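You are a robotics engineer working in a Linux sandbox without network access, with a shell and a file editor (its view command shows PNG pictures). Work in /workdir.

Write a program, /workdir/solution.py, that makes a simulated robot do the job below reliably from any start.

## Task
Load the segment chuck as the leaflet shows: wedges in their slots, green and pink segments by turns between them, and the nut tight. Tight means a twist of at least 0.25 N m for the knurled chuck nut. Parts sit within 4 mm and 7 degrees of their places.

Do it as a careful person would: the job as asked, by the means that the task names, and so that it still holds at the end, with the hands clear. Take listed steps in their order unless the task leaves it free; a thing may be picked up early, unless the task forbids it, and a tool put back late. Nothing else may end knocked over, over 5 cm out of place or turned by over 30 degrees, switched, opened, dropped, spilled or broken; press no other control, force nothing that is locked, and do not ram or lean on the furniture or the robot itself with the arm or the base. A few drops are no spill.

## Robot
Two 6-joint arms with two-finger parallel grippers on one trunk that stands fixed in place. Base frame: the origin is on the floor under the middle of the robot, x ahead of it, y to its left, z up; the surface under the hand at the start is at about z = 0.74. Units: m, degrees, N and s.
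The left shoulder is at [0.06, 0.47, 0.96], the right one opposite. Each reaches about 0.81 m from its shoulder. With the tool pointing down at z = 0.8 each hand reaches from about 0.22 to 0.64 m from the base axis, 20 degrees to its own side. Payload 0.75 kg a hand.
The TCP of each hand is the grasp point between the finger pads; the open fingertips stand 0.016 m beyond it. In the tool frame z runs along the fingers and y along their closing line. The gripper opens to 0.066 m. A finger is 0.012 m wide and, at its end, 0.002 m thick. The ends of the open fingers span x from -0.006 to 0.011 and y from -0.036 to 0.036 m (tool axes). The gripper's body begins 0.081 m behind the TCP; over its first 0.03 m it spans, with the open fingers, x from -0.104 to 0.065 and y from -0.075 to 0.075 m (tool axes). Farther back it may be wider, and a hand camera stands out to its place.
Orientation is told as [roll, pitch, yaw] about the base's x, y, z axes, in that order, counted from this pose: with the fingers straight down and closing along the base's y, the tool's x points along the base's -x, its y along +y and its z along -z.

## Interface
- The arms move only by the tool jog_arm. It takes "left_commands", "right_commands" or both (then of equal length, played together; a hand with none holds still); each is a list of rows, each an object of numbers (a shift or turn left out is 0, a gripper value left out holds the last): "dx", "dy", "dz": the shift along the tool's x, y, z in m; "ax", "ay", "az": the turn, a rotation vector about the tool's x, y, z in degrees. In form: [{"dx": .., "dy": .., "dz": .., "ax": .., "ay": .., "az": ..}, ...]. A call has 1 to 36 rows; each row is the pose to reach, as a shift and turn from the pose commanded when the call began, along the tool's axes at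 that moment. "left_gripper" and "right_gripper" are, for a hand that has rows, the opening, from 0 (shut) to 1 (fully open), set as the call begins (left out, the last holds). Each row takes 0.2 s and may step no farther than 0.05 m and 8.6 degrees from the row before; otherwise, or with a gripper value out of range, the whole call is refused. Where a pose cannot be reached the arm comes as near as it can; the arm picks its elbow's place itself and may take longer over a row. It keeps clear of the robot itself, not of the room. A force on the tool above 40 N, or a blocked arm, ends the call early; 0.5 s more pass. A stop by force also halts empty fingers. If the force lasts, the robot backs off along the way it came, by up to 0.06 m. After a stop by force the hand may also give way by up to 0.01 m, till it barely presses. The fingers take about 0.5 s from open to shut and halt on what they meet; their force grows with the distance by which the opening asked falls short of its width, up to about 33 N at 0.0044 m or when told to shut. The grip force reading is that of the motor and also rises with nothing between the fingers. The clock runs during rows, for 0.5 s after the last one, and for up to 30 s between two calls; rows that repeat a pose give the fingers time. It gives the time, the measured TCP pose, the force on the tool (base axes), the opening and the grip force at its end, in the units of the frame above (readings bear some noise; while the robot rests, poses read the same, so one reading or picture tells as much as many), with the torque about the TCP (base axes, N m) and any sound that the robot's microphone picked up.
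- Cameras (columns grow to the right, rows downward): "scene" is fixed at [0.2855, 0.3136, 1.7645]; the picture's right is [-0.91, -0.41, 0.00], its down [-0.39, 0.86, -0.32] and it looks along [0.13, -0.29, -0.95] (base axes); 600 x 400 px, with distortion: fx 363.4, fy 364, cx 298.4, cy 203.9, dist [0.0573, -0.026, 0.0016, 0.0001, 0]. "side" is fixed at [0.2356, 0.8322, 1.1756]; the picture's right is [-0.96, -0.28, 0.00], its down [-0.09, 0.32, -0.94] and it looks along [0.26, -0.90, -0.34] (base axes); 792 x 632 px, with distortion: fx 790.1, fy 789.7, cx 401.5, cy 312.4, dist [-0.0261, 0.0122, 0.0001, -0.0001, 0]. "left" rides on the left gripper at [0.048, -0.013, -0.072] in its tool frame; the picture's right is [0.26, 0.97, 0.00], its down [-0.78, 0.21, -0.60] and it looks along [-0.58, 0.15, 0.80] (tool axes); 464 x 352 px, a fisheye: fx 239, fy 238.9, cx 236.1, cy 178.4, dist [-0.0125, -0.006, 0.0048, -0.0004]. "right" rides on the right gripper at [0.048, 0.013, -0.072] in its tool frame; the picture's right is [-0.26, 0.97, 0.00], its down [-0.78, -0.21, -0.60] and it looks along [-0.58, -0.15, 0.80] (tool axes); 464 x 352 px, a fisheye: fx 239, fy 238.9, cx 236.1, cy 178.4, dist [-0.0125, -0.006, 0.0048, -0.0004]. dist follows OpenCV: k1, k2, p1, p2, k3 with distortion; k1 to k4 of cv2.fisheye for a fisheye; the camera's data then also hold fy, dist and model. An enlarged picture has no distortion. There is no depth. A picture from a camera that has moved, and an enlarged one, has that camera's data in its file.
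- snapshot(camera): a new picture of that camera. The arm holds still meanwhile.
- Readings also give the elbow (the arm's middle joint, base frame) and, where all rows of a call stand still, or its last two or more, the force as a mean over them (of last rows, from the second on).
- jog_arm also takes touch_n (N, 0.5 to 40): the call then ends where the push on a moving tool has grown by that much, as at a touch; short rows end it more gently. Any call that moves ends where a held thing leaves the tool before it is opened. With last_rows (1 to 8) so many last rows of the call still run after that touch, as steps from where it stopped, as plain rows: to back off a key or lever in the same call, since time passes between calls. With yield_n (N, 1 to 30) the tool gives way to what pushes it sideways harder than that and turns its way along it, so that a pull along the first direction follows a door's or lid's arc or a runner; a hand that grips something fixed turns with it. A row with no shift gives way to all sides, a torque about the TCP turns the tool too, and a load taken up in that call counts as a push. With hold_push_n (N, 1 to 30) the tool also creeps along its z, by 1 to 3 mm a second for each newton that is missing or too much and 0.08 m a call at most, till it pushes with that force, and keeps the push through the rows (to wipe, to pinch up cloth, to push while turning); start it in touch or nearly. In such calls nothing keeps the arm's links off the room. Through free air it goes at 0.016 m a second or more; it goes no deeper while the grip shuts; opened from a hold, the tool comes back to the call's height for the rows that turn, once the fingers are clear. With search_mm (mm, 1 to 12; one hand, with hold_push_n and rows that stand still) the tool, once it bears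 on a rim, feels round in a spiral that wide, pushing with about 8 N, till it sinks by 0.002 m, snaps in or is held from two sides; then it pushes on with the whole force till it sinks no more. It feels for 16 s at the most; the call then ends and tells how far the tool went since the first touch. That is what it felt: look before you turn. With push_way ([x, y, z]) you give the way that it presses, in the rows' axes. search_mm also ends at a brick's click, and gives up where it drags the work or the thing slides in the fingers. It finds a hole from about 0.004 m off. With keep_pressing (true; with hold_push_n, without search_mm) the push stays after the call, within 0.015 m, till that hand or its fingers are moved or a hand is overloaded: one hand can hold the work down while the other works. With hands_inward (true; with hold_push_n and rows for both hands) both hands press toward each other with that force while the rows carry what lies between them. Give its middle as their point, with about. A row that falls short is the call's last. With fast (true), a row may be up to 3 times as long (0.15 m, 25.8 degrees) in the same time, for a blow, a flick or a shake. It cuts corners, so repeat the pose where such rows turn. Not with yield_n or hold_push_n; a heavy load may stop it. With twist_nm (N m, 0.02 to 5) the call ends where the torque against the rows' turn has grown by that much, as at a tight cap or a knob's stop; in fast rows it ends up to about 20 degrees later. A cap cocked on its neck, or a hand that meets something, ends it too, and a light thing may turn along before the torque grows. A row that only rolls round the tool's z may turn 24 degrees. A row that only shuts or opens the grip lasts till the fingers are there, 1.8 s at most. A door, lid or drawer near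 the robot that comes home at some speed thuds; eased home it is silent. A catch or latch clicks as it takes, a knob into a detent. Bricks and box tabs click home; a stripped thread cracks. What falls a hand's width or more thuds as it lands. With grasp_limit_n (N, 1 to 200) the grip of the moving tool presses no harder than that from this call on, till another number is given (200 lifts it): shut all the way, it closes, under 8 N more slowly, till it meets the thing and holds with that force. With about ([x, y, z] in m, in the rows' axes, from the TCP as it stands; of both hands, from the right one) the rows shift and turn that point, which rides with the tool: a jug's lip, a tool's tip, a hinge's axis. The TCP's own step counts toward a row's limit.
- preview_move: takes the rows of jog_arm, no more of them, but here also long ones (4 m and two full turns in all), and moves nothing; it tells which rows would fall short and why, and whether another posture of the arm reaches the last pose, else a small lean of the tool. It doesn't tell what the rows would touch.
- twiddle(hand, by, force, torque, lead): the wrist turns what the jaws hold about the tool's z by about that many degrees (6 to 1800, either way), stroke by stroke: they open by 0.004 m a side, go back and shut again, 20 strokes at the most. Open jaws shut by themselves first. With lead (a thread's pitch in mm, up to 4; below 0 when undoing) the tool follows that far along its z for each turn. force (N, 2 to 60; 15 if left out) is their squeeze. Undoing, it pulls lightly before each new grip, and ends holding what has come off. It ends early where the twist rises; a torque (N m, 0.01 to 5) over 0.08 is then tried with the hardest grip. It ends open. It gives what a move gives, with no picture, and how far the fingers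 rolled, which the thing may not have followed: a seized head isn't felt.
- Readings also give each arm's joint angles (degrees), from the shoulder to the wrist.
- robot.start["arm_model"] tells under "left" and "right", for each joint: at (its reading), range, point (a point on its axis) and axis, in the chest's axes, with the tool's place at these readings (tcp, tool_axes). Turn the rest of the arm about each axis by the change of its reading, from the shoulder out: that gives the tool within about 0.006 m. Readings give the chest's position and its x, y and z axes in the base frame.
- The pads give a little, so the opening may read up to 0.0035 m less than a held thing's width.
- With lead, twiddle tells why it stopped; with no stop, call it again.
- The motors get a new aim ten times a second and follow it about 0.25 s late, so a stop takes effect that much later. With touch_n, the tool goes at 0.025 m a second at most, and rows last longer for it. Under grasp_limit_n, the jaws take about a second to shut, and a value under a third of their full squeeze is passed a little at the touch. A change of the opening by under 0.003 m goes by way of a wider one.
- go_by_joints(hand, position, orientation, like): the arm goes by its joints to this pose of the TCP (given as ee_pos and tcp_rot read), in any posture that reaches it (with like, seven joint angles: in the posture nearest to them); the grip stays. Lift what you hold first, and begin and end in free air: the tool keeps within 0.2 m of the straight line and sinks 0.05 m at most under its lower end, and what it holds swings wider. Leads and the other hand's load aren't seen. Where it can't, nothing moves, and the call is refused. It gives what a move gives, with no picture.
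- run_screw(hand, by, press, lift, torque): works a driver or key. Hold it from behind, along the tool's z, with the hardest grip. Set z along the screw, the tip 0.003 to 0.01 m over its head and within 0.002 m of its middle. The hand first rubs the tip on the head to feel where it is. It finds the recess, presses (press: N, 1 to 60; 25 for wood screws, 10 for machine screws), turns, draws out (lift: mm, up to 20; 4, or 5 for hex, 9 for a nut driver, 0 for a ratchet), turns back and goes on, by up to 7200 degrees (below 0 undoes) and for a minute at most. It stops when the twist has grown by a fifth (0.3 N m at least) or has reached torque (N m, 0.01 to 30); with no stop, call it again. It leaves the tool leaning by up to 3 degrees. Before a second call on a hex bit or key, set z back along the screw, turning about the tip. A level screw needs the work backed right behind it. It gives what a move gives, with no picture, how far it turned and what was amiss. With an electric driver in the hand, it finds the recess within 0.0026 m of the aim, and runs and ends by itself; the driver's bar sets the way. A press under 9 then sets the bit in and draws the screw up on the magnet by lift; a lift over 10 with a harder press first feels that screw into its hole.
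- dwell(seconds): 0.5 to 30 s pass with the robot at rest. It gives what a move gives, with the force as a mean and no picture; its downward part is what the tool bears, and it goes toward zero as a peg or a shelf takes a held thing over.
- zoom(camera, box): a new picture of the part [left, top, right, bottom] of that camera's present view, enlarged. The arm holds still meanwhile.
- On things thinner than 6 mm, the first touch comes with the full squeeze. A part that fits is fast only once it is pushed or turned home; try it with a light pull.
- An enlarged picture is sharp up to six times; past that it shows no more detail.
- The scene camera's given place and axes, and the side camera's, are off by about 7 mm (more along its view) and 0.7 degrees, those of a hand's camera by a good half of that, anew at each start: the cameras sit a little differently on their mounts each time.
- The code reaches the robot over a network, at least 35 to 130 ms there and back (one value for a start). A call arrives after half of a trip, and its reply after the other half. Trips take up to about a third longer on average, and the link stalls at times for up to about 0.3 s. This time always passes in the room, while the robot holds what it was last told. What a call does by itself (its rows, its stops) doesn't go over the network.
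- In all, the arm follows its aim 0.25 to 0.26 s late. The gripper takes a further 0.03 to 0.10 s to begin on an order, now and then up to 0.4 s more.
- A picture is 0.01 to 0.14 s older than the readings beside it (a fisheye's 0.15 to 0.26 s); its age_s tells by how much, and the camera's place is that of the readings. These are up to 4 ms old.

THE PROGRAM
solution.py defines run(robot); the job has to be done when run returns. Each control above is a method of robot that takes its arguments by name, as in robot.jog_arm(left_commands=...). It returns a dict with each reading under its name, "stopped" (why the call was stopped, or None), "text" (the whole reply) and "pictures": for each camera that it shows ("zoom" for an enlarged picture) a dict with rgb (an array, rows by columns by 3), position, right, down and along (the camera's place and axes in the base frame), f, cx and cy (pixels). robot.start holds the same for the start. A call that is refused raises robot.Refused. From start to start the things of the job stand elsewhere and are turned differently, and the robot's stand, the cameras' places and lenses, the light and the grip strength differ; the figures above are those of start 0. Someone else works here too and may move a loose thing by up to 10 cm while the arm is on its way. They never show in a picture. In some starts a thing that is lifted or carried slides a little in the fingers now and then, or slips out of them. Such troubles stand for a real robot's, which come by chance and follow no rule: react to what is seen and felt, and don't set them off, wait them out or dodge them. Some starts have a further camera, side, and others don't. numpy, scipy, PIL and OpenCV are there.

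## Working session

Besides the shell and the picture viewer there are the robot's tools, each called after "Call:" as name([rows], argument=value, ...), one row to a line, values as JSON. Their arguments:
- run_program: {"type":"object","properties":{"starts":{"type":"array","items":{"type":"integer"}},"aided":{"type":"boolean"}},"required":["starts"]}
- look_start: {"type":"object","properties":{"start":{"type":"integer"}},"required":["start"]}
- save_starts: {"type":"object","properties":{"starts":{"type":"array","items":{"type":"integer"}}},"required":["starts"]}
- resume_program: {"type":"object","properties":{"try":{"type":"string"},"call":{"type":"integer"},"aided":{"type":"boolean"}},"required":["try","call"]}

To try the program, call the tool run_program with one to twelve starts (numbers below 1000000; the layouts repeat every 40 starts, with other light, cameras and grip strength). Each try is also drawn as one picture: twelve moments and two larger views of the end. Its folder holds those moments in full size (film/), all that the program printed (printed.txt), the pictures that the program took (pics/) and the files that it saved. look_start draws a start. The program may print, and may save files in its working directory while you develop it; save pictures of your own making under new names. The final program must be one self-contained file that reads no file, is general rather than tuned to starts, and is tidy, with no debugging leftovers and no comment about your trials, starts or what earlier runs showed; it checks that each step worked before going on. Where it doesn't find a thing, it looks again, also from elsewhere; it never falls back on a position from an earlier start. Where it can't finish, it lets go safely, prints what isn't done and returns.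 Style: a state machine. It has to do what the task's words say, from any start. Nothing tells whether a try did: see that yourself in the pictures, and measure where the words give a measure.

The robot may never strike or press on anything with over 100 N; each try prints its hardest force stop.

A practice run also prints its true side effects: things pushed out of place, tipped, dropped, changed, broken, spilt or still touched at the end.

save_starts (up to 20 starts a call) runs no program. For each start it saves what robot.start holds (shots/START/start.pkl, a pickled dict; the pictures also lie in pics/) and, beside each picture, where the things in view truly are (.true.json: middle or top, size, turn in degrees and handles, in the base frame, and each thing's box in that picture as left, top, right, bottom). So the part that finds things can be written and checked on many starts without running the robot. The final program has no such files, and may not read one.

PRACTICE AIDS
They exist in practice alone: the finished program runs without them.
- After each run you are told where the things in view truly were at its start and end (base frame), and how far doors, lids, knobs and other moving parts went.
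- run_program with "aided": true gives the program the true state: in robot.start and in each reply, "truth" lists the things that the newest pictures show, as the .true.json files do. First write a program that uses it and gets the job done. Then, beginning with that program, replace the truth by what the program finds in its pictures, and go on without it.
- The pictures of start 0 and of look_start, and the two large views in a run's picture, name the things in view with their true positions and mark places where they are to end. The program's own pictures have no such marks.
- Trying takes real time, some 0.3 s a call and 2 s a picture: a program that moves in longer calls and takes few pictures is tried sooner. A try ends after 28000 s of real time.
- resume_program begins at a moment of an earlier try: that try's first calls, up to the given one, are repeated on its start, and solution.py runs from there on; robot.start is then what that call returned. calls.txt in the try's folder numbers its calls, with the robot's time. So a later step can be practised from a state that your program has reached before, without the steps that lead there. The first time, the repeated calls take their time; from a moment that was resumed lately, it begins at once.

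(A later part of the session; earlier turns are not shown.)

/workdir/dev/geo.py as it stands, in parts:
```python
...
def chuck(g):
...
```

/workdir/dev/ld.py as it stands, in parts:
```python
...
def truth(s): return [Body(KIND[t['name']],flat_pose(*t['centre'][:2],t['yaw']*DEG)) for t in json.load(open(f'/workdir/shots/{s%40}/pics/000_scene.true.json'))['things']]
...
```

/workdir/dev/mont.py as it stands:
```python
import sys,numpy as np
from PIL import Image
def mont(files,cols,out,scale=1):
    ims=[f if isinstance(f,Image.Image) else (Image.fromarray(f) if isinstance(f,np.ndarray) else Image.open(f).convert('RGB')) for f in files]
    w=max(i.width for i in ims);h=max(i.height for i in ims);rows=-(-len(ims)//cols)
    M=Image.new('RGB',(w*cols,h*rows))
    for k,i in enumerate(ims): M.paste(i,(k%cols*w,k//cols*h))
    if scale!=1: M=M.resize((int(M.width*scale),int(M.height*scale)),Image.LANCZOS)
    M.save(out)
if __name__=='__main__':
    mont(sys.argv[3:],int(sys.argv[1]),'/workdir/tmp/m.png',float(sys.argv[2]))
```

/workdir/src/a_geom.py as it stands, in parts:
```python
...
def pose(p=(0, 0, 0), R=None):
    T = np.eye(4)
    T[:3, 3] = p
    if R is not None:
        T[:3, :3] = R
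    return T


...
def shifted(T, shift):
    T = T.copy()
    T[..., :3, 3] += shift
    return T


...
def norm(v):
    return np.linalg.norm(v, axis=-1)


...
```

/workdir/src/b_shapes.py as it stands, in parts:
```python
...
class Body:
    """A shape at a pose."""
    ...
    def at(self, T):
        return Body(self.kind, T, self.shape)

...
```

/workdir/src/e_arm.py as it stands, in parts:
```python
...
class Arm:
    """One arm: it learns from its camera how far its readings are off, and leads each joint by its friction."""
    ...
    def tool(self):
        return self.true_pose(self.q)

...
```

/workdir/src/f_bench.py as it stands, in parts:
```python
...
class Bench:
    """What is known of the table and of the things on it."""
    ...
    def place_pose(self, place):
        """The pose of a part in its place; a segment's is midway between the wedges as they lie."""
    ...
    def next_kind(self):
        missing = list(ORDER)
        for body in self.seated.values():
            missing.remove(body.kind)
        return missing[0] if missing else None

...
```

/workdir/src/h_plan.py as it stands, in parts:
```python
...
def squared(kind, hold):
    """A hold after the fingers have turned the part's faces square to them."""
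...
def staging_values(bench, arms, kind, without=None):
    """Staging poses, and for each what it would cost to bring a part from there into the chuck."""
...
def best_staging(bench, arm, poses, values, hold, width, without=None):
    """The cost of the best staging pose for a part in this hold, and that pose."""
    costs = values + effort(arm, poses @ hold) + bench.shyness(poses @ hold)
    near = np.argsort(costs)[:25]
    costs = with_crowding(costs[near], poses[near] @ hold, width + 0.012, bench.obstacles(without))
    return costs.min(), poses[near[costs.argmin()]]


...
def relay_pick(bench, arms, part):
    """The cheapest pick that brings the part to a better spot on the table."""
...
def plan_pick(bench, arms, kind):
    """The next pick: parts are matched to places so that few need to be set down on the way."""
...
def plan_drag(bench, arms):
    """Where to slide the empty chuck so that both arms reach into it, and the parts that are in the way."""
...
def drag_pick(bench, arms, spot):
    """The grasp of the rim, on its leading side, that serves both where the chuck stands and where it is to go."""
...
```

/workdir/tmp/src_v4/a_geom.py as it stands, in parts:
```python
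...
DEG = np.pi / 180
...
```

```bash
cd /workdir && cat src/i_find.py dev/hooks.py dev/simplan.py dev/build.py dev/summ.py dev/ld.py
```

```text
# ---------------------------------------------------------------- finding things by colour and outline

# For each colour: its hue, how narrowly that is taken, and the least strength that counts.
HUES = {"brass": (-80 * DEG, 1.4, 0.07), "green": (-152 * DEG, 1.2, 0.08), "red": (20 * DEG, 0.9, 0.04),
        "table": (145 * DEG, 1.4, 0.0)}
COLOUR = {"wedge": "brass", "green": "green", "pink": "red", "plate": "red",
          "chuck": "grey", "collar": "grey", "nut": "grey"}
FOUND = 0.62                            # the share of its edges that a new find must show
SLIDING = (10 * MM, 10 * MM, 0.5 * MM), (0.5 * DEG, 0.5 * DEG, 10 * DEG)
TUMBLING = 12 * MM, 12 * DEG
SIDES = {"wedge": [(-0.13, 1, 0), (1, 0, 0)], "green": [(-1, 0, 0), (1, 0, 0), (-0.41, 1, 0)]}
SIDES["pink"] = SIDES["green"]          # the faces, besides its foot, that a part may come to lie on

Find = namedtuple("Find", "merit support body")


def top_view(robot):
    """The table from straight above, a millimetre a pixel, put together from enlarged scene pictures."""
    height, width = robot.start["pictures"]["scene"]["rgb"].shape[:2]
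    rows, columns = np.mgrid[:880, :1360]
    points = np.dstack([1.0 - rows * MM, 0.68 - columns * MM, np.full(rows.shape, TABLE_Z)])
    colours, weights = 0.0, 1e-6
    for corner in itertools.product((0, 0.325, 0.65), repeat=2):
        box = np.r_[corner, np.add(corner, 0.35)] * (width, height, width, height)
        view = View(robot.zoom(camera="scene", box=[round(side) for side in box.tolist()])["pictures"]["zoom"])
        pixels = view.project(apply(inverse(view.told), points))
        weight = np.clip(np.minimum(pixels, view.size - 1 - pixels).min(-1), 0, 30)[..., None]
        colours, weights = colours + sample(view.rgb, pixels, cv2.INTER_CUBIC) * weight, weights + weight
    eye = view.told[:3, 3]
    return View({"rgb": (colours / weights).astype(np.uint8), "f": (eye[2] - TABLE_Z) / MM, "cx": (0.68 - eye[1]) / MM,
                 "cy": (1.0 - eye[0]) / MM, "position": eye, "right": -Y, "down": -X, "along": -UP})


def local_mean(image, mask):
    sums = [cv2.blur(np.float32(values), (401, 401)) for values in (image * mask, mask)]
    return (sums[0] + 0.05 * sums[0].mean() / (sums[1].mean() + 1e-6)) / (sums[1] + 0.05)


def turns_with(down, kind):
    """The ways that a part may be turned with this direction of its own pointing down."""
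    tilt = Rotation.align_vectors([-UP], [down])[0].as_matrix()
    alike = kind in ROUND and abs(down[2]) > 0.99
    return [rot(UP * yaw) @ tilt for yaw in ([0] if alike else np.arange(0, 360, 12) * DEG)]


def resting(kind, level=0.0):
    """The part's axes, and the height of its middle, for each way that it may lie on a level surface."""
    shape = SHAPES[kind]
    corners = np.r_[shape.corners, np.zeros((1, 3))]
    return [(R, level + ((shape.middle - corners) @ R[2]).max())
            for down in [-UP, *SIDES.get(kind, [])] for R in turns_with(unit(np.array(down)), kind)]


def tumbled(kind):
    """The same for a part that has fallen into the chuck, where it may lean any way."""
    if kind in ROUND:
        downs = [rot(Y * tilt) @ -UP for tilt in np.arange(0, 91, 18) * DEG]
    else:
        downs = [heading(np.array(k * 2.4)) * np.sqrt(1 - z * z) - UP * z for k, z in enumerate(np.linspace(1, 0, 40))]
    return [(R, 0.03 + 0.6 * SHAPES[kind].radius) for down in downs for R in turns_with(down, kind)]


class Sight:
    """One picture, whose pixels vote by their colour for each kind of thing until a found thing covers them."""

    def __init__(self, view, camera):
        self.view, self.camera = view, camera
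        rgb = cv2.GaussianBlur(view.rgb.astype(np.float32), (0, 0), 1.0)
        red, green, blue = np.log(rgb + 6).transpose(2, 0, 1)
        glare = np.clip(rgb.max(-1) / 40 - 5, 0, 1)
        depths = {}
        for colour, (hue, narrowness, least) in HUES.items():
            along = (red - green + 1j * (blue - green)) * np.complex64(np.exp(-1j * hue))
            depths[colour] = (along.real - narrowness * abs(along.imag)) * (1 + glare) - least
        cloth = depths.pop("table")
        plain = cloth > 0.6 * np.percentile(cloth, 85)
        light = green - local_mean(green, plain)
        things = np.clip(3 - 5 * cloth / np.maximum(local_mean(cloth, plain), 0.05) + 5 * np.maximum(light - 0.15, 0), -1, 1)
        bare = cv2.morphologyEx(np.uint8((things < 0) & (light > -0.7)), cv2.MORPH_OPEN, np.ones((9, 9)))
        patches = cv2.connectedComponents(bare)[1]
        areas = np.bincount(patches.ravel()) * (np.arange(patches.max() + 1) > 0)
        self.table = (areas > 0.2 * areas.max())[patches]
        self.ground = self.hull([np.argwhere(self.table)[:, ::-1]])
        self.basin = np.zeros_like(self.ground)
        colours = {colour: np.clip(depth / 0.04, -1, 1) for colour, depth in depths.items()}
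        coloured = np.max(list(colours.values()), 0)
        least = np.maximum(np.where(coloured > 0, -0.2, -1), glare * (things > 0) - 1).astype(np.float32)
        self.votes = {colour: np.maximum(votes, least) for colour, votes in colours.items()}
        self.votes["grey"] = np.minimum(things, -np.minimum(coloured, 0.2)) * self.ground
        self.votes["any"] = things * self.ground
        pixels = np.dstack(np.meshgrid(*map(np.arange, view.size)))
        self.silence(~(view.shows(pixels, -1) & view.rgb.any(-1)), self.votes)
        for rider in view.riders:
            self.cover(rider.at(camera @ rider.T))

    def hull(self, point_sets, size=None):
        mask = np.zeros((self.view.size if size is None else size)[::-1], np.float32)
        for points in filter(len, point_sets):
            cv2.fillConvexPoly(mask, cv2.convexHull(points.round().astype(np.int32)), 1)
        return mask

    def pixels(self, points):
        return self.view.project(apply(inverse(self.camera), points))

    def outlines(self, body):
        pieces = [solid[2] for solid in body.shape.solids] + body.shape.rim
        return [self.pixels(apply(body.T, corners)) for corners in pieces]

    def silence(self, mask, colours):
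        for colour in colours:
            self.votes[colour][mask] = 0

    def cover(self, body, margin=3, spare=()):
        """Silences a found body's colour within its outline, though not where the spared bodies lie on it."""
        mask = cv2.dilate(self.hull(self.outlines(body)), np.ones((2 * margin + 1,) * 2))
        spared = cv2.erode(self.hull([piece for other in spare for piece in self.outlines(other)]), np.ones((7, 7)))
        self.silence(mask > spared, [COLOUR[body.kind]] if body.kind in COLOUR else self.votes)

    def cover_known(self, bench):
        for body in bench.obstacles():
            self.cover(body, 10 if body is bench.leaflet else 3, bench.seated.values() if body is bench.chuck else ())
        self.basin = cv2.dilate(self.hull(self.outlines(bench.chuck) if bench.chuck else []), np.ones((41, 41)))
        self.ground = np.maximum(self.ground, self.basin)

    def tally(self, body):
        """The sum of the votes within a body's outline, and the number of them."""
        votes = self.votes[COLOUR[body.kind]][self.hull(self.outlines(body)) > 0]
        return votes.sum(), np.count_nonzero(votes)

    def moved_to(self, body, pixel, height):
        return body.at(shifted(body.T, self.view.on_plane(self.camera, pixel, height) - body.middle))

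    def slide(self, colour, body, reach):
        """The most votes that a body's outline gathers within so many of its sizes, and the body slid there."""
        outlines = self.outlines(body)
        low, high = np.concatenate(outlines).min(0), np.concatenate(outlines).max(0)
        scale = (high - low).max() / 64
        size, border = np.ceil((high - low) / scale).astype(int) + 1, round(64 * reach)
        window = cv2.warpAffine(self.votes[colour], np.c_[np.eye(2) * scale, low - border * scale],
                                (size + 2 * border).tolist(), flags=cv2.INTER_LINEAR | cv2.WARP_INVERSE_MAP)
        stencil = self.hull([(outline - low) / scale for outline in outlines], size)
        _, most, _, place = cv2.minMaxLoc(cv2.matchTemplate(window, stencil, cv2.TM_CCORR))
        pixel = self.pixels(body.middle) + np.subtract(place, border) * scale
        return most * scale ** 2, self.moved_to(body, pixel, body.middle[2])

    def seeds(self, colour, radius):
        """Pixels in the thick of what is left of a colour, the best first."""
        size = radius * self.view.focus[0] / (self.camera[2, 3] - TABLE_Z)
        rest = self.ground.copy()
        while True:
            field = np.maximum(self.votes[colour], 0)
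            for _ in range(2):
                field = cv2.blur(field, (round(2 * size),) * 2)
            _, most, _, seed = cv2.minMaxLoc(field * rest)
            if most < 0.3:
                return
            cv2.circle(rest, seed, round(2.5 * size), 0, -1)
            yield np.array(seed, float)

    def near_edge(self):
        """The x of the table's near edge, in a top view."""
        widths = self.table.sum(1)
        pixel = np.array([0, np.flatnonzero(widths >= 0.3 * widths.max()).max()])
        return self.view.on_plane(self.camera, pixel, TABLE_Z)[0]

    def find_leaflet(self):
        bodies = [Body("leaflet", flat_pose(0.7, 0, yaw)) for yaw in np.arange(-45, 46, 3) * DEG]
        for reach in (0.8, 0.15, 0.08):
            counts, bodies = zip(*(self.slide("any", body, reach) for body in bodies))
        return bodies[np.argmax(counts)]

    def find_chuck(self, bench):
        """Looks for the chuck with the parts that it holds; tells whether it shows."""
        load = [part.at(inverse(bench.chuck.T) @ part.T) for part in bench.seated.values()]
        chuck = Body("chuck", flat_pose(0, 0, yaw_of(bench.chuck.T) if bench.chuck else 0))
        turns = np.arange(-180, 180, 6) * DEG if load else np.arange(-30, 30, 6) * DEG
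        for seed in itertools.islice(self.seeds("any", 0.06), 3):
            chuck = self.moved_to(chuck, seed, chuck.middle[2])
            for reach in (0.4, 0.1):
                chuck = self.slide("any", chuck, reach)[1]
            poses = [chuck.T @ pose(R=rot(UP * turn)) for turn in turns]
            if load:
                agreement = [np.mean([self.votes_on_top(part.at(T @ part.T)) for part in load]) for T in poses]
                poses = [poses[np.argmax(agreement - 0.05 * abs(turns))]]
            support, T = max((self.fit_chuck(T, load) for T in poses), key=lambda found: found[0])
            if support > SEEN:
                bench.move_chuck(T)
                return True
        return False

    def votes_on_top(self, part, others=()):
        top = part.shape.corners[part.shape.corners[:, 2] > HEIGHT[part.kind] - MM]
        points = apply(part.T, 0.7 * top + 0.3 * top.mean(0))
        votes = sample(self.votes[COLOUR[part.kind]], self.pixels(points)[None])[0]
        return (votes * unhidden(points, self.camera[:3, 3], others, part)).mean()

    def fit_chuck(self, T, load):
        back = inverse(self.camera)
        bodies = [Body("chuck", T)] + [part.at(T @ part.T) for part in load]
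        room = spread((6 * MM, 6 * MM, 0), (0, 0, 5 * DEG), apply(back, T[:3, 3]), back[:3, :3])
        fit = fit_edges(self.view, self.camera, room, bodies, [FIXED] * len(bodies), reaches=WIDE_IN)
        return total(fit) / max(fit.counts.sum(), 60), self.camera @ inverse(fit.camera) @ T

    def doubts(self, bench):
        """The places whose parts do not show as they should."""
        parts = list(bench.seated.values())
        if not parts:
            return set()
        fit = fit_edges(self.view, self.camera, FIXED, parts, [SEATED_SPREAD] * len(parts), [bench.chuck], CLOSE_IN)
        return {place for place, part, support, count in zip(bench.seated, parts, fit.support, fit.counts)
                if count >= 25 and (support < SEEN or self.votes_on_top(part, parts) < -0.5)}

    def guesses(self, kind, seed, lies):
        """The few unlike poses at which a part's outline best covers the colour round a seed."""
        slid = [self.slide(COLOUR[kind], self.moved_to(Body(kind, pose(R=R)), seed, TABLE_Z + height), 0.45)
                for R, height in lies]
        bodies = []
        for _, body in sorted(slid, key=lambda found: -found[0]):
            if len(bodies) < 4 + len(lies) // 80 and all(norm(difference(body.T, other.T)[3:]) > 25 * DEG
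                                                         for other in bodies):
                bodies.append(self.slide(COLOUR[kind], body, 0.1)[1])
        return bodies


def try_guess(sights, bench, body, freedom):
    """Fits a guess to the first picture and holds it against the others; it must also rest on something."""
    gathered, supports = 0.0, []
    for i, sight in enumerate(sights):
        room = spread(*freedom, body.shape.middle, body.T[:3, :3].T) / (8 if i else 1)
        fit = fit_edges(sight.view, sight.camera, FIXED, [body], [room], bench.bodies(),
                        STEP_DOWN if i else (9, 9) + WIDE_IN)
        votes, count = sight.tally(fit.bodies[0])
        if fit.counts[0] >= 15:
            body = fit.bodies[0]
            gathered += votes
            supports.append(fit.support[0] if votes > 0.3 * count else 0)
    points = apply(body.T, np.r_[body.shape.corners, body.shape.edges[:, :3]])
    gap = min([points[:, 2].min() - TABLE_Z] + [other.distance(points).min() for other in bench.bodies()])
    support = np.mean(supports) if supports and min(supports) > SEEN and abs(gap) < 7 * MM else 0
    return Find(gathered * support ** 3, support, body)


def find_parts(sights, bench):
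    """Adds the missing parts that these pictures show to the bench; gives the points that want a closer look.

    One picture will do for a part that stands on the table; any other is taken only from two.
    """
    for sight in sights:
        sight.cover_known(bench)
    hints = []
    for kind, first in itertools.product(("plate", "green", "pink", "wedge", "green", "nut", "collar"), sights):
        order = sorted(sights, key=lambda sight: sight is not first)
        for seed in itertools.islice(first.seeds(COLOUR[kind], 0.35 * SHAPES[kind].radius), 4 + bench.missing()[kind]):
            if not bench.missing()[kind]:
                break
            trials = [(resting(kind), SLIDING, 1.15)]
            if len(sights) > 1 and first.basin[int(seed[1]), int(seed[0])]:
                trials += [(resting(kind, LEVELS.get(kind, FLOOR)), SLIDING, 1.15), (tumbled(kind), TUMBLING, 1.0)]
            find = max(((try_guess(order, bench, body, freedom), favour) for lies, freedom, favour in trials
                        for body in first.guesses(kind, seed, lies)), key=lambda pair: pair[0].merit * pair[1])[0]
            if find.support > FOUND and (len(sights) > 1 or bench.stands_free(find.body)):
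                bench.add(find.body)
                for sight in sights:
                    sight.cover(find.body)
            else:
                hints.append((kind, first.view.on_plane(first.camera, seed, TABLE_Z + 0.03)))
    points = []
    for kind, point in hints:
        if bench.missing()[kind] and all(norm(point - other) > 0.07 for other in points):
            points.append(point)
    return points




# ======== development hooks
import sys, pickle, time, os, traceback, io
np.set_printoptions(linewidth=200, suppress=True, precision=2)
_KIND={'chuck body':'chuck','brass wedge':'wedge','coarse grinding segment':'green','fine grinding segment':'pink','clamp plate':'plate','thrust collar':'collar','knurled chuck nut':'nut'}
_LOG=[];_S=dict(t=0,n=0,calls=0,pic=0)
def _things(r):
    T=r.get('truth');return T['things'] if isinstance(T,dict) else T
class _Robot:
    def __init__(s,r): s._r=r;s.start=r.start;s.Refused=r.Refused;_LOG.append(('start',{},r.start))
    def __getattr__(s,n):
        f=getattr(s._r,n)
        def g(**k):
            r=f(**k);_S['calls']+=1;_S['t']=r.get('t',_S['t']);_S['last']=r
            if r.get('pictures'): _S['lastpic']=r
            _LOG.append((n,k,{a:b for a,b in r.items() if a!='pictures'}))
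            if r.get('stopped') or 'sound' in r or 'heard' in r.get('text',''): print('  !! call',_S['calls'],r.get('stopped'),[l for l in r['text'].split('\n') if 'sound' in l or 'heard' in l])
            return r
        return g
def _overlay(view,camera,bodies,k=1.5):
    im=cv2.resize((255*(view.rgb/255.)**.7).astype(np.uint8),None,fx=k,fy=k,interpolation=cv2.INTER_CUBIC)
    for b in bodies:
        P=visible_edges(view,camera,b,list(bodies))[0]
        if len(P):
            for p in view.project(apply(inverse(camera)@b.T,P)): cv2.circle(im,tuple(int(round(x)) for x in ((p+.5)*k-.5)),1,(255,0,255),-1)
    return im
def _u(d): return np.r_[d[:3]/MM,d[3:]/DEG].round(1)
_look=look;_fit=fit_edges;_learn=Arm.learn;_ml=measure_load;_pic=Arm.picture
def _learn2(a,fit):
    _S['fit']=fit;_S['d']=difference(a.camera,fit.camera);_learn(a,fit)
Arm.learn=_learn2
def _pic2(a):
    v=_pic(a);_S['view']=v;return v
Arm.picture=_pic2
def measure_load(a,b,v):
    T=a.load.T;h=a.hold;s=_ml(a,b,v);_S['load']=f'load {s:.2f} {_u(difference(T,a.load.T))}'+(' SLID' if h is not a.hold else '');return s
def look(a,b,focus=None,view=None):
    _S.update(fit=None,load='');_S['n']+=1;n=_S['n'];t0=time.process_time()
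    before=pickle.dumps(dict(cam=a.camera,room=a.camera_spread(),mount=a.mount,gap=a.gap,load=a.load and (a.load.kind,a.load.T),bodies=[(x.kind,x.T,x in b.loose,x is focus) for x in b.bodies()]))
    try: r=_look(a,b,focus,view)
    finally:
        v=_S['view'];f=_S['fit'];os.makedirs('looks',exist_ok=True)
        pickle.dump((pickle.loads(before),_S['lastpic']),open(f'looks/{n:03d}.pkl','wb'))
        v.riders=v.riders[:2]
        cv2.imwrite(f'looks/{n:03d}.jpg',_overlay(v,a.camera,b.bodies()+([a.load.at(a.tool@a.load.T)] if a.load else []))[...,::-1])
        print(f'  look {n} c{_S["calls"]} {a.side[0]}',_S['load'],'NOFIT' if f is None else f'cam {_u(_S["d"])} '+' '.join(f'{x.kind[:2]}{s:.2f}/{c:.0f}' for x,s,c in zip(f.bodies,f.support,f.counts) if c>25),f'{time.process_time()-t0:.1f}s')
    return r
_follow=Arm.follow
def _follow2(a,path,*x,**k):
    q0=a.q;_follow(a,path,*x,**k)
    e=a.tool[:3,3]-a.true_pose(path[-1])[:3,3]
    print(f'    mv c{_S["calls"]} {len(path)}r to {(a.tool[:3,3]/MM-(0,0,740)).round(1)} err {(e/MM).round(1)} dq {((path[-1]-q0)/DEG).round(1)} eq {((a.q-path[-1])/DEG).round(2)} F {_S["last"][a.side+"_force"]} g {a.gap/MM:.1f}'+(f' foot {((a.tool@a.load.T)[2,3]-.74)/MM:.1f}' if a.load else ''))
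Arm.follow=_follow2
def _wrap(name):
    f=getattr(Job,name)
    def g(s):
        print(f'== {name} t={_S["t"]} c{_S["calls"]}',(s.pick.arm.side,s.pick.part.kind,s.pick.part.T[:2,3],s.pick.place,'lean',round(np.arccos(np.clip(-(s.pick.part.T@s.pick.tool)[2,2],-1,1))/DEG),'w',s.pick.width,'cost',round(s.pick.cost,1)) if name=='take' else '',flush=True)
        return f(s)
    setattr(Job,name,g)
for _n in STATES if 'STATES' in globals() else [n for n in 'survey calibrate plan take drag seat set_down start_nut reach_nut turn_nut tighten recover inspect finish give_up search'.split() if hasattr(Job,n)]: _wrap(_n)
_ph=Job.press_home
def _ph2(s,arm,goal):
    r=_ph(s,arm,goal);print('  home',r,_u(difference(goal,arm.tool@arm.load.T)));return r
Job.press_home=_ph2
def _rel(b):
    T=_things(_S['lastpic']);c=[t for t in T if t['name']=='chuck body']
    if c:
        C=flat_pose(*c[0]['centre'][:2],c[0]['yaw']*DEG)
        print('  truth in chuck',' '.join(f"{_KIND[t['name']][:2]}(r{norm(p[:2])/MM:.0f} a{np.arctan2(p[1],p[0])/DEG:.0f} z{t['foot_top_z'][0]/MM-740:.0f} t{t['tilt']})" for t in T[1:] for p in [apply(inverse(C),t['centre'])] if norm(p[:2])<.11))
_plan=Job.plan
def _plan2(s):
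    if s.bench.seated:
        k,b=list(s.bench.seated.items())[-1];print('  seated',k,_u(difference(s.bench.place_pose(k),b.T)))
        if _S['lastpic'].get('truth'): _rel(s.bench)
    return _plan(s)
Job.plan=_plan2
_tv=top_view;_fp=find_parts;_tg=try_guess
def top_view(r):
    v=_tv(r);pickle.dump((dict(rgb=v.rgb,f=v.focus[0],cx=v.centre[0],cy=v.centre[1],position=v.told[:3,3],right=-Y,down=-X,along=-UP),_S['lastpic'].get('truth')),open(f'top_{_S["calls"]:03d}.pkl','wb'));return v
def _bstate(b):
    bd=lambda x:x and (x.kind,x.T.copy())
    return dict(chuck=bd(b.chuck),leaflet=bd(b.leaflet),edge=b.edge,loose=[bd(x) for x in b.loose],seated={k:bd(x) for k,x in b.seated.items()})
def find_parts(ss,b):
    old=b.bodies();st=_bstate(b);t0=time.process_time();h=_fp(ss,b)
    if len(ss)>1: pickle.dump((st,_S['n'],[s.camera for s in ss]),open(f'find_{_S["calls"]:03d}.pkl','wb'))
    ims=[_overlay(s.view,s.camera,b.bodies(),1.5 if len(ss)>1 else 1) for s in ss];cv2.imwrite(f'find_{_S["calls"]:03d}.jpg',np.hstack(ims)[...,::-1])
    new=[x for x in b.bodies() if x not in old]
    print('  found',len(new),[(x.kind,x.middle.round(3).tolist(),round(np.arccos(np.clip(x.T[2,2],-1,1))/DEG),x in b.loose) for x in new if len(ss)>1],'missing',dict(b.missing()),'hints',[p[:2].round(2).tolist() for p in h],'doubts',_S['job'].doubts,'lost',_S['job'].lost,'chuck',b.chuck and b.chuck.T[:2,3].round(3).tolist(),f'edge {b.edge:.3f} {time.process_time()-t0:.1f}s')
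    if len(ss)>1 and _S['lastpic'].get('truth'): print('  truth',[(_KIND[t['name']],t['centre'],t['tilt']) for t in _things(_S['lastpic']) if t['tilt']>3 or any(norm(x.middle-t['centre'])<.02 for x in new)])
    return h
def _end(j):
    r=j.robot.snapshot(camera='scene')
    if not r.get('truth'): return
    T=_things(r);c=T[0];C=flat_pose(*c['centre'][:2],c['yaw']*DEG);worst=[0,0];bad=[];cols={}
    for t in T[1:]:
        k=_KIND[t['name']];p=apply(inverse(C),t['centre']);a=np.arctan2(p[1],p[0])/DEG;o=30*(k in('green','pink'))
        n=round((a-o)/60);g=heading(np.array((n*60+o)*DEG))*dict(wedge=.064,green=.0775,pink=.0775).get(k,0)+UP*dict(wedge=.031,green=.058,pink=.058,plate=.059,collar=.076,nut=.090)[k]
        d=norm(p-g)/MM;e=np.hypot(t['tilt'],0 if k in ROUND else wrap((t['yaw']-c['yaw']-n*60-o)*DEG)/DEG)
        if d>3.5 or e>6: bad.append(f'{k}:{d:.0f}mm/{e:.0f}')
        else: worst=np.maximum(worst,(d,e))
        if o: cols[n%6]=k[0]
    print('END',''.join(cols.get(n,'-') for n in range(6)),worst.round(1) if len(bad)<15 else '','BAD' if bad else 'ok',*bad[:4])
_roll=Arm.roll
def _roll2(a,angle,*x,**k):
    r=_roll(a,angle,*x,**k);print(f'    roll c{_S["calls"]} {angle/DEG:.0f} q5 {a.q[5]/DEG:.0f} twist {a.twist:.2f} g {a.gap/MM:.1f} F {a.force}',r);return r
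Arm.roll=_roll2
def run(robot):
    old=sys.stdout;sys.stdout=open('out.txt','w',buffering=1)
    try:
        _S['job']=j=Job(_Robot(robot));j.run(j.survey);_end(j)
    except BaseException: print(traceback.format_exc())
    finally:
        sys.stdout=old;pickle.dump(_LOG,open('log.pkl','wb'))
        print(''.join(l[:90].strip()+'; ' for l in open('out.txt') if l[0] not in ' =')[-200:])
def _dump(j,name):
    bd=lambda b:b and (b.kind,b.T)
    d=dict(state=name,arms=[{k:(bd(v) if k=='load' else v) for k,v in vars(a).items() if k not in('robot','chain')} for a in j.arms],
      chuck=bd(j.bench.chuck),leaflet=j.bench.leaflet and j.bench.leaflet.T,edge=j.bench.edge,loose=[bd(b) for b in j.bench.loose],seated={k:bd(b) for k,b in j.bench.seated.items()},
      pick=j.pick and (j.pick.cost,j.arms.index(j.pick.arm),bd(j.pick.part),*j.pick[3:]),rest={k:v for k,v in vars(j).items() if k not in('robot','arms','bench','pick')})
    os.makedirs('states',exist_ok=True);pickle.dump(d,open(f'states/{_S["calls"]}_{name}.pkl','wb'))
def _restore(robot,f):
    d=pickle.load(open(f,'rb'));j=Job.__new__(Job);vars(j).update(d['rest']);j.robot=robot;bd=lambda b:b and Body(*b)
    st=pickle.load(open(f.split('/states')[0]+'/log.pkl','rb'))[0][2] if 'arm_model' not in robot.start else robot.start
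    j.arms=[]
    for v in d['arms']:
        a=Arm.__new__(Arm);vars(a).update(v);a.robot=robot;a.chain=Chain(st['arm_model'][a.side],st['chest position']);a.load=bd(v['load']);j.arms.append(a)
    b=j.bench=Bench();b.chuck=bd(d['chuck']);b.leaflet=None if d['leaflet'] is None else Body('leaflet',d['leaflet']);b.edge=d['edge']
    b.loose=[bd(x) for x in d['loose']];b.seated={k:bd(x) for k,x in d['seated'].items()}
    p=d['pick'];j.pick=p and Pick(p[0],j.arms[p[1]],min(b.bodies()+[bd(p[2])],key=lambda x:norm((x.T-p[2][1]).ravel())+(x.kind!=p[2][0])),*p[3:])
    _S['calls']=int(f.split('/')[-1].split('_')[0])
    return j,getattr(j,d['state'])
def _wrap2(name):
    f=getattr(Job,name)
    def g(s):
        _dump(s,name)
        if _S['t']>LIMIT: print('TIME LIMIT');return None
        return f(s)
    setattr(Job,name,g)
LIMIT=globals().get('LIMIT',1700)
for _n in [n for n in 'survey plan start_nut recover inspect seat set_down'.split() if hasattr(Job,n)]: _wrap2(_n)
if 'RESUME' in globals():
    def run(robot):
        old=sys.stdout;sys.stdout=open('out.txt','w',buffering=1)
        try:
            j,state=_restore(_Robot(robot),RESUME);_S['job']=j;j.run(state);_end(j)
        except BaseException: print(traceback.format_exc())
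        finally:
            sys.stdout=old;pickle.dump(_LOG,open('log.pkl','wb'))
            print(''.join(l for l in open('out.txt') if l[0] not in ' =')[-600:])
from ld import *
import time
class FakeRobot:
    def __init__(s,n): s.start=pickle.load(open(f'/workdir/shots/{n}/start.pkl','rb'))
rng=np.random.default_rng(0)
lo,hi=map(int,sys.argv[1:3])
for s in range(lo,hi):
    t0=time.time();r=FakeRobot(s);arms=[Arm(r,a) for a in('left','right')]
    for a in arms: a.errors[:6]=rng.uniform(-3.5,3.5,6)*DEG
    B=truth(s);b=Bench();b.chuck=B[0];b.loose=B[1:];b.edge=.23;b.leaflet=leaflet_body(B[0].T[:3,3]+(.19,0,0),0)
    b.leaflet=leaflet_body((.8,0),0)
    p,bl=plan_drag(b,arms);p0=b.chuck.T[:2,3].copy();out=[]
    if p is not None:
        b.lane=[b.chuck.at(shifted(b.chuck.T,(p-b.chuck.T[:3,3])*k)) for k in (.25,.5,.75,1)]
        for x in bl:
            pk=relay_pick(b,arms,x);b.loose.remove(x);c,T=best_staging(b,pk.arm,*staging_values(b,arms,x.kind),pk.tool,pk.width);b.loose.append(Body(x.kind,T));out.append(f'<{x.kind} {pk.cost:.0f}>')
        b.lane=[];pk=drag_pick(b,arms,p);out.append(f'D{pk.arm.side[0]}{np.arccos(-pk.tool[2,2])/DEG:.0f},{pk.cost:.0f}')
    if p is not None: b.chuck=b.chuck.at(pose(p,b.chuck.T[:3,:3]))
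    while (k:=b.next_kind()) and len(out)<30:
        pk=plan_pick(b,arms,k)
        if pk is None: out.append('STUCK '+k);break
        b.loose.remove(pk.part);lean=np.arccos(np.clip(-pk.tool[2,2],-1,1))/DEG
        if pk.place: b.seated[pk.place]=Body(k,b.place_pose(pk.place));out.append(f'{k[0]}{pk.arm.side[0].upper()}{lean:.0f}')
        else:
            c,T=best_staging(b,pk.arm,*staging_values(b,arms,k),pk.tool,pk.width);b.loose.append(Body(k,T));out.append(f'[{k[0]}{pk.arm.side[0].upper()}{lean:.0f} w{pk.width*1e3:.0f} c{pk.cost:.0f}]')
    print(s,np.array([norm(b.chuck.T[:2,3]-a.chain.shoulder[:2]) for a in arms]),' '.join(out),f'{time.time()-t0:.0f}s',flush=True)
import sys,glob
src=''.join(open(f).read() for f in sorted(glob.glob('/workdir/src/[a-y]_*.py')))
if 'final' not in sys.argv:
    for n in sys.argv[1:]: src+='\n'+open(f'/workdir/dev/{n}.py').read()
    src+=open('/workdir/dev/hooks.py').read()
open('/workdir/solution.py','w').write(src);compile(src,'s','exec');print(len(src.split('\n')),'lines')
import re,sys
for run in sys.argv[1:]:
    out=[];cur=None
    for l in open(f'/workdir/runs/{run}/out.txt'):
        if l.startswith('== '):
            st=l.split()[1];t=float(l.split()[2][2:])
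            if st=='take':
                m=re.search(r"\('(\w)\w+', '(\w\w)\w*', .*?\]\), (None|\('\w+', (\d)\)), 'lean', (\d+)",l)
                out.append(f"\n {t:.0f} {l.split()[3]} {m[1]} {m[2]}{m[4] or '-'} L{m[5]}" if len(out)%1==5 else f"| {t:.0f} {m[1]}.{m[2]}{m[4] or '-'} L{m[5]}")
            elif st not in('plan','seat','turn_nut'): out.append(st.upper()[:4]+(f'@{t:.0f}' if st in('tighten','inspect','finish') else ''))
        elif l.startswith('  home'): out.append('h' if 'True' in l else 'H!')
        elif 'SLID' in l: out.append('s')
        elif l.startswith('  retry'): out.append('R')
        elif l[0] not in ' T': out.append('['+re.sub(r'the (left|right) arm stopped in row \d+ .*?: ','',l.strip())[:46]+']')
    print(run,' '.join(out))
import glob,sys,pickle,json,os
sys.path.insert(0,'/workdir/dev')
from mont import mont
for _f in sorted(glob.glob('/workdir/src/[a-y]_*.py')): exec(compile(open(_f).read(),_f,'exec'))
np.set_printoptions(linewidth=200,suppress=True,precision=2)
KIND={'chuck body':'chuck','brass wedge':'wedge','coarse grinding segment':'green','fine grinding segment':'pink','clamp plate':'plate','thrust collar':'collar','knurled chuck nut':'nut'}
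def truth(s): return [Body(KIND[t['name']],flat_pose(*t['centre'][:2],t['yaw']*DEG)) for t in json.load(open(f'/workdir/shots/{s%40}/pics/000_scene.true.json'))['things']]
def overlay(view,camera,bodies,others=(),k=2,gamma=.7):
    im=cv2.resize((255*(view.rgb/255.)**gamma).astype(np.uint8),None,fx=k,fy=k,interpolation=cv2.INTER_CUBIC)
    for b in bodies:
        P,_,_=visible_edges(view,camera,b,list(bodies)+list(others))
        if len(P):
            for p in view.project(apply(inverse(camera)@b.T,P)):
                cv2.circle(im,tuple(int(round(x)) for x in ((p+.5)*k-.5)),1,(255,0,255) if b.kind!='finger' else (0,255,255),-1)
    return im
def rpy2R(r): return Rotation.from_euler('xyz',r,degrees=True).as_matrix()@np.diag([-1.,1,-1])
def toolof(r,a): return pose(r[a+'_ee_pos'],rpy2R(r[a+'_tcp_rot']))
```

```bash
cd /workdir && cat > dev/simplan.py <<'EOF'
from ld import *
import time
class FakeRobot:
    def __init__(s,n): s.start=pickle.load(open(f'/workdir/shots/{n}/start.pkl','rb'))
rng=np.random.default_rng(0)
lo,hi=map(int,sys.argv[1:3])
SC=pickle.load(open('/workdir/tmp/scenes.pkl','rb'))
def down(b,arms,pk):
    k=pk.part.kind
    c,T=best_staging(b,pk.arm,*staging_values(b,arms,k),squared(k,pk.tool),pk.width);b.loose.append(Body(k,T));return c
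for s in range(lo,hi):
    t0=time.time();r=FakeRobot(s);arms=[Arm(r,a) for a in('left','right')]
    for a in arms: a.errors[:6]=rng.uniform(-3.5,3.5,6)*DEG
    B=truth(s);b=Bench();b.chuck=B[0];b.loose=B[1:];b.edge=SC[s][0];b.leaflet=Body('leaflet',SC[s][1]);out=[]
    for _ in range(8):
        b.lane=[]
        p,bl=plan_drag(b,arms)
        if p is None: break
        b.lane=[b.chuck.at(shifted(b.chuck.T,(p-b.chuck.T[:3,3])*k)) for k in (.25,.5,.75,1)]
        if bl:
            x=bl[0];pk=relay_pick(b,arms,x)
            if not pk: out.append('NOCLEAR');break
            b.loose.remove(x);down(b,arms,pk);out.append(f'<{x.kind} {pk.cost:.0f}>');continue
        pk=drag_pick(b,arms,p)
        if not pk: out.append('NODRAG');break
        out.append(f'D{pk.arm.side[0]}{np.arccos(-pk.tool[2,2])/DEG:.0f},{pk.cost:.0f},{norm(p-b.chuck.T[:3,3])*100:.0f}cm')
        b.chuck=b.chuck.at(pose(p,b.chuck.T[:3,:3]))
    b.lane=[]
    while (k:=b.next_kind()) and len(out)<30:
        pk=plan_pick(b,arms,k)
        if pk is None: out.append('STUCK '+k);break
        b.loose.remove(pk.part);lean=np.arccos(np.clip(-pk.tool[2,2],-1,1))/DEG
        if pk.place: b.seated[pk.place]=Body(k,b.place_pose(pk.place));out.append(f'{k[0]}{pk.arm.side[0].upper()}{lean:.0f}')
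        else:
            c=down(b,arms,pk);out.append(f'[{k[0]}{pk.arm.side[0].upper()}{lean:.0f} w{pk.width*1e3:.0f} c{pk.cost:.0f}]')
    print(s,f'e{b.edge:.2f}',b.chuck.T[:2,3],np.array([norm(b.chuck.T[:2,3]-a.chain.shoulder[:2]) for a in arms]),' '.join(out),f'{time.time()-t0:.0f}s',flush=True)
EOF
cd dev; export OMP_NUM_THREADS=1; (timeout 560 python3 simplan.py 0 20 > ../tmp/sp_a.txt 2>&1 &) ; timeout 560 python3 simplan.py 20 40 > ../tmp/sp_b.txt 2>&1; sleep 5; cat ../tmp/sp_a.txt ../tmp/sp_b.txt
```

```text
0 e0.26 [ 0.36 -0.  ] [0.56 0.56] <pink 10> Dl32,9,17cm wR0 wR0 wR0 wR16 wR16 wR24 gL8 gL24 [gL24 w64 c25] gL24 pL8 pL16 pL24 pL16 cR8 nR0 12s
1 e0.18 [0.35 0.01] [0.55 0.56] Dr24,4,7cm wR0 wR0 wR8 wR8 wR24 wR24 gL8 gL16 gL16 pL8 pL8 pL24 pL8 cR16 nR0 9s
2 e0.24 [ 0.35 -0.02] [0.57 0.54] Dl16,8,12cm wR0 wR0 wR0 wR8 wR16 wR16 gL0 gL16 [gL32 w64 c31] gR8 pL8 pL16 pR24 pL16 cR16 nR0 9s
3 e0.31 [0.42 0.  ] [0.59 0.59] <pink 10> Dr24,8,13cm wR8 wR0 wR32 wR32 wR8 wR24 gL16 gL24 [gL48 w26 c36] gR16 pL0 pL24 pL32 pL16 cR16 [nR0 w42 c66] [nR8 w42 c66] [nR8 w42 c66] [nR8 w42 c66] [nR8 w42 c66] [nR8 w42 c66] [nR8 w42 c66] [nR8 w42 c66] [nR8 w42 c66] [nR8 w42 c66] [nR8 w42 c66] [nR8 w42 c66] [nR8 w42 c66] 21s
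4 e0.18 [ 0.35 -0.  ] [0.56 0.55] <plate 11> Dr32,9,10cm wR8 wR0 wR0 wR8 wR24 wR24 gL0 gL16 gL16 pL8 pL8 pL24 pL8 cR8 nR0 10s
5 e0.24 [ 0.35 -0.01] [0.56 0.55] Dl40,7,14cm wR0 wR0 wR0 wR16 wR16 wR16 gL0 gL32 gL16 pL0 pL8 pL16 pL8 cR0 nR0 9s
6 e0.20 [0.35 0.  ] [0.55 0.56] Dr0,2,5cm wR0 wR0 wR0 wR8 wR24 [wR16 w51 c17] wR24 gL0 gL16 gL16 pL8 pL8 pL24 pL8 cR16 [nR32 w42 c16] nR0 11s
7 e0.24 [ 0.35 -0.01] [0.56 0.55] <pink 10> Dl24,9,16cm wR0 wR0 wR0 wR8 wR16 wR16 gL24 gL24 gL32 pR8 pL8 pL8 pL8 cR0 nR0 9s
8 e0.24 [ 0.35 -0.08] [0.62 0.49] Dl32,6,8cm wR0 wR0 wR0 wR0 wR8 wR8 gL0 gL24 [gR40 w26 c16] gR8 pL8 pL24 pR32 pL24 cR0 nR0 9s
9 e0.25 [ 0.35 -0.09] [0.63 0.48] Dr8,8,15cm wR0 wR0 wR0 wR0 wR8 wR8 gL16 gR48 [gL32 w26 c18] gL32 pL24 pL24 pR16 pL24 cR24 nR0 8s
10 e0.28 [ 0.39 -0.04] [0.61 0.54] <collar 10> Dl40,8,13cm wR0 wR0 wR8 wR16 wR32 wR32 gL32 gL40 [gL48 w64 c33] gR16 pL0 pL32 pL32 pL24 cR0 nR0 10s
11 e0.25 [ 0.35 -0.  ] [0.55 0.55] <plate 11> Dl16,9,16cm wR0 wR0 wR0 wR16 wR16 wR24 gL16 gL32 gL24 pL8 pL8 pL40 pL8 cR8 nR0 8s
12 e0.25 [ 0.35 -0.  ] [0.56 0.55] Dr32,7,14cm wR0 wR0 wR0 wR16 wR16 wR24 gL8 gL24 gL16 pL8 pL8 pL24 pL8 cR8 nR0 9s
13 e0.19 [0.35 0.  ] [0.55 0.56] Dr0,10,8cm wR0 wR0 wR0 wR16 wR16 wR16 gL8 gL8 gL24 pL8 pL8 pL24 pL8 cR16 nR0 8s
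14 e0.19 [ 0.35 -0.06] [0.61 0.5 ] Dl16,7,7cm wR0 wR0 wR0 wR0 wR8 wR24 gL8 gL24 gR32 pL8 pL16 pR16 pL24 cR8 nR0 7s
15 e0.20 [ 0.35 -0.  ] [0.56 0.55] Dr0,10,9cm wR0 wR0 wR0 wR8 wR24 wR16 gL0 gL16 gL16 pL8 pL8 pL24 pL16 cR16 nR0 8s
16 e0.26 [0.37 0.01] [0.55 0.57] Dr8,3,4cm wR16 wR8 wR24 wR24 wR24 wR24 gL8 gL16 gL32 pL0 pL8 pL24 pL8 cR16 nR0 8s
17 e0.19 [ 0.35 -0.03] [0.58 0.53] Dl8,2,7cm wR0 wR0 wR0 wR8 wR16 wR16 gL0 gL16 [gL32 w64 c28] gR8 pL8 pL16 pL24 pL16 cR0 nR0 9s
18 e0.31 [0.41 0.01] [0.59 0.59] Dr16,5,8cm wR8 wR8 wR32 wR32 [wR16 w51 c20] wR8 [wR37 w34 c41] wL32 gL16 gL0 [gL40 w26 c23] gR16 pL0 pL24 pL24 pL16 cR16 [nR0 w42 c66] [nR8 w42 c66] [nR8 w42 c66] [nR8 w42 c66] [nR8 w42 c66] [nR8 w42 c66] [nR8 w42 c66] [nR8 w42 c66] [nR8 w42 c66] [nR8 w42 c66] [nR8 w42 c66] [nR8 w42 c66] 21s
19 e0.26 [ 0.37 -0.03] [0.59 0.54] Dl16,3,4cm wR0 wR0 wR0 wR8 wR16 wR24 gL0 gL24 [gL40 w26 c27] gR16 pL8 pL16 [pL0 w26 c16] pR24 pL16 cR24 nR0 11s
20 e0.20 [ 0.35 -0.04] [0.58 0.52] Dl8,3,8cm wR0 wR0 wR8 wR8 wR8 wR16 gL0 gL16 gL40 pL8 pL16 pR24 pL16 cR0 nR0 9s
21 e0.24 [ 0.35 -0.03] [0.58 0.53] Dl24,5,11cm wR0 wR0 wR8 wR8 wR16 wR16 gL8 gL24 [gL48 w26 c29] gR8 pL8 pL16 pL40 pL16 cR0 nR0 9s
22 e0.25 [ 0.36 -0.01] [0.56 0.55] Dr0,9,10cm wR0 wR0 wR8 wR0 wR24 [wR32 w51 c19] wR16 gL16 gL16 gL16 pL8 pL8 pL24 pL8 cR8 nR0 10s
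23 e0.30 [ 0.41 -0.01] [0.59 0.57] Dl40,7,15cm wR0 wR0 wR0 wR24 wR32 wR24 gL8 gL40 [gL40 w64 c29] gL32 pL16 pL16 [pL0 w26 c27] pL32 pL16 cR40 nR0 10s
24 e0.26 [ 0.37 -0.02] [0.58 0.55] Dl16,5,8cm wR0 wR0 wR0 wR0 wR16 wR16 gL0 gL24 gL32 pL8 pL8 pL32 pL16 cR0 nR0 9s
25 e0.26 [ 0.37 -0.05] [0.61 0.52] Dl16,5,7cm wR0 wR0 wR0 wR8 wR16 wR16 gL24 gL24 [gL32 w64 c31] gR24 pL0 pL24 [pR16 w26 c14] pR8 pL24 cR0 nR0 13s
26 e0.29 [ 0.39 -0.06] [0.63 0.53] <wedge 10> Dr8,7,16cm wR0 wR8 wR8 wR8 wR8 wR16 gL8 gL24 [gL16 w64 c28] gR24 pL16 pL24 [pL31 w38 c29] pR24 pL24 cL24 nR0 10s
27 e0.25 [ 0.36 -0.01] [0.57 0.54] Dl16,7,9cm wR0 wR0 wR0 wR8 wR16 wR24 gL8 gL24 gL24 pL8 pL8 [pL0 w26 c17] pR24 pL16 cR24 nR0 9s
28 e0.19 [ 0.35 -0.01] [0.57 0.54] Dr0,9,9cm wR8 wR0 wR0 wR0 wR16 wR16 gL0 gL24 gL24 pL8 pL8 [pL0 w26 c14] pR16 pL16 cR8 nR0 9s
29 e0.23 [ 0.35 -0.02] [0.56 0.54] <collar 10> Dl16,8,15cm wR0 wR0 wR0 wR8 wR16 [wR24 w51 c18] wR16 gL16 gL24 gL16 pL8 pL8 pL24 pL16 cR0 nR0 11s
30 e0.26 [0.36 0.02] [0.55 0.57] <collar 10> Dr24,11,16cm wR0 wR0 wR0 wR24 wR24 wR16 gL0 gL32 gL24 pL0 pL16 pL24 pL8 cL0 nR0 10s
31 e0.29 [ 0.39 -0.  ] [0.58 0.57] Dr24,7,7cm wR0 wR0 wR0 wR24 wR24 wR32 gL24 gL24 gL16 pL8 pL8 pL32 pL16 cR16 nR0 8s
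32 e0.19 [ 0.35 -0.  ] [0.56 0.55] Dl16,5,8cm wR0 wR0 wR0 wR16 wR16 wR16 gL8 gL16 gL32 pL0 pL8 [pL0 w26 c15] pR24 pL8 cR16 nR0 9s
33 e0.20 [0.35 0.  ] [0.55 0.55] <collar 10> Dr0,10,12cm wR0 wR0 wR0 wR16 wR16 wR16 gL0 gL16 gL24 pL0 pL8 pL24 pL8 cR8 nR0 10s
34 e0.28 [ 0.38 -0.04] [0.6  0.54] <pink 11> Dr8,7,17cm Dl16,4,3cm wR0 wR0 wR0 wR16 wR16 wR16 gL40 [gL32 w64 c26] gL24 [gL56 w38 c34] gR0 pL8 pL16 [pL24 w26 c24] pL32 pL16 cR0 nR0 14s
35 e0.20 [ 0.35 -0.04] [0.58 0.52] Dl16,4,9cm wR0 wR0 wR0 wR8 wR16 wR16 gL16 gL8 gR24 pL0 pL24 pL32 pL16 cR0 nR0 8s
36 e0.31 [0.42 0.01] [0.58 0.6 ] Dl24,7,14cm wR8 wR8 wR8 wR24 wR32 wR40 gL16 gL0 [gL13 w38 c33] gL32 pL0 pL16 pL40 pL16 cL16 [nR0 w42 c66] [nR8 w42 c66] [nR8 w42 c66] [nR8 w42 c66] [nR8 w42 c66] [nR8 w42 c66] [nR8 w42 c66] [nR8 w42 c66] [nR8 w42 c66] [nR8 w42 c66] [nR8 w42 c66] [nR8 w42 c66] [nR8 w42 c66] [nR8 w42 c66] 16s
37 e0.24 [ 0.35 -0.02] [0.57 0.54] Dl16,7,12cm wR0 wR0 wR0 wR8 wR16 wR16 gL8 gL24 gL32 pL8 pL8 pL24 pL16 cR24 nR0 11s
38 e0.26 [ 0.36 -0.02] [0.58 0.54] Dl16,7,11cm wR0 wR0 wR0 wR0 wR16 wR24 gL8 gL24 gL32 pL8 pL8 [pL0 w26 c21] pL24 pL16 cR16 nR0 13s
39 e0.30 [ 0.4 -0. ] [0.58 0.58] <plate 11> Dr24,7,18cm wR0 wR8 wR0 wR24 wR32 [wR32 w51 c23] wR24 gL16 gL16 gL40 pL8 pL16 [pL32 w26 c22] pR16 pL16 cR16 nR0 11s
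```

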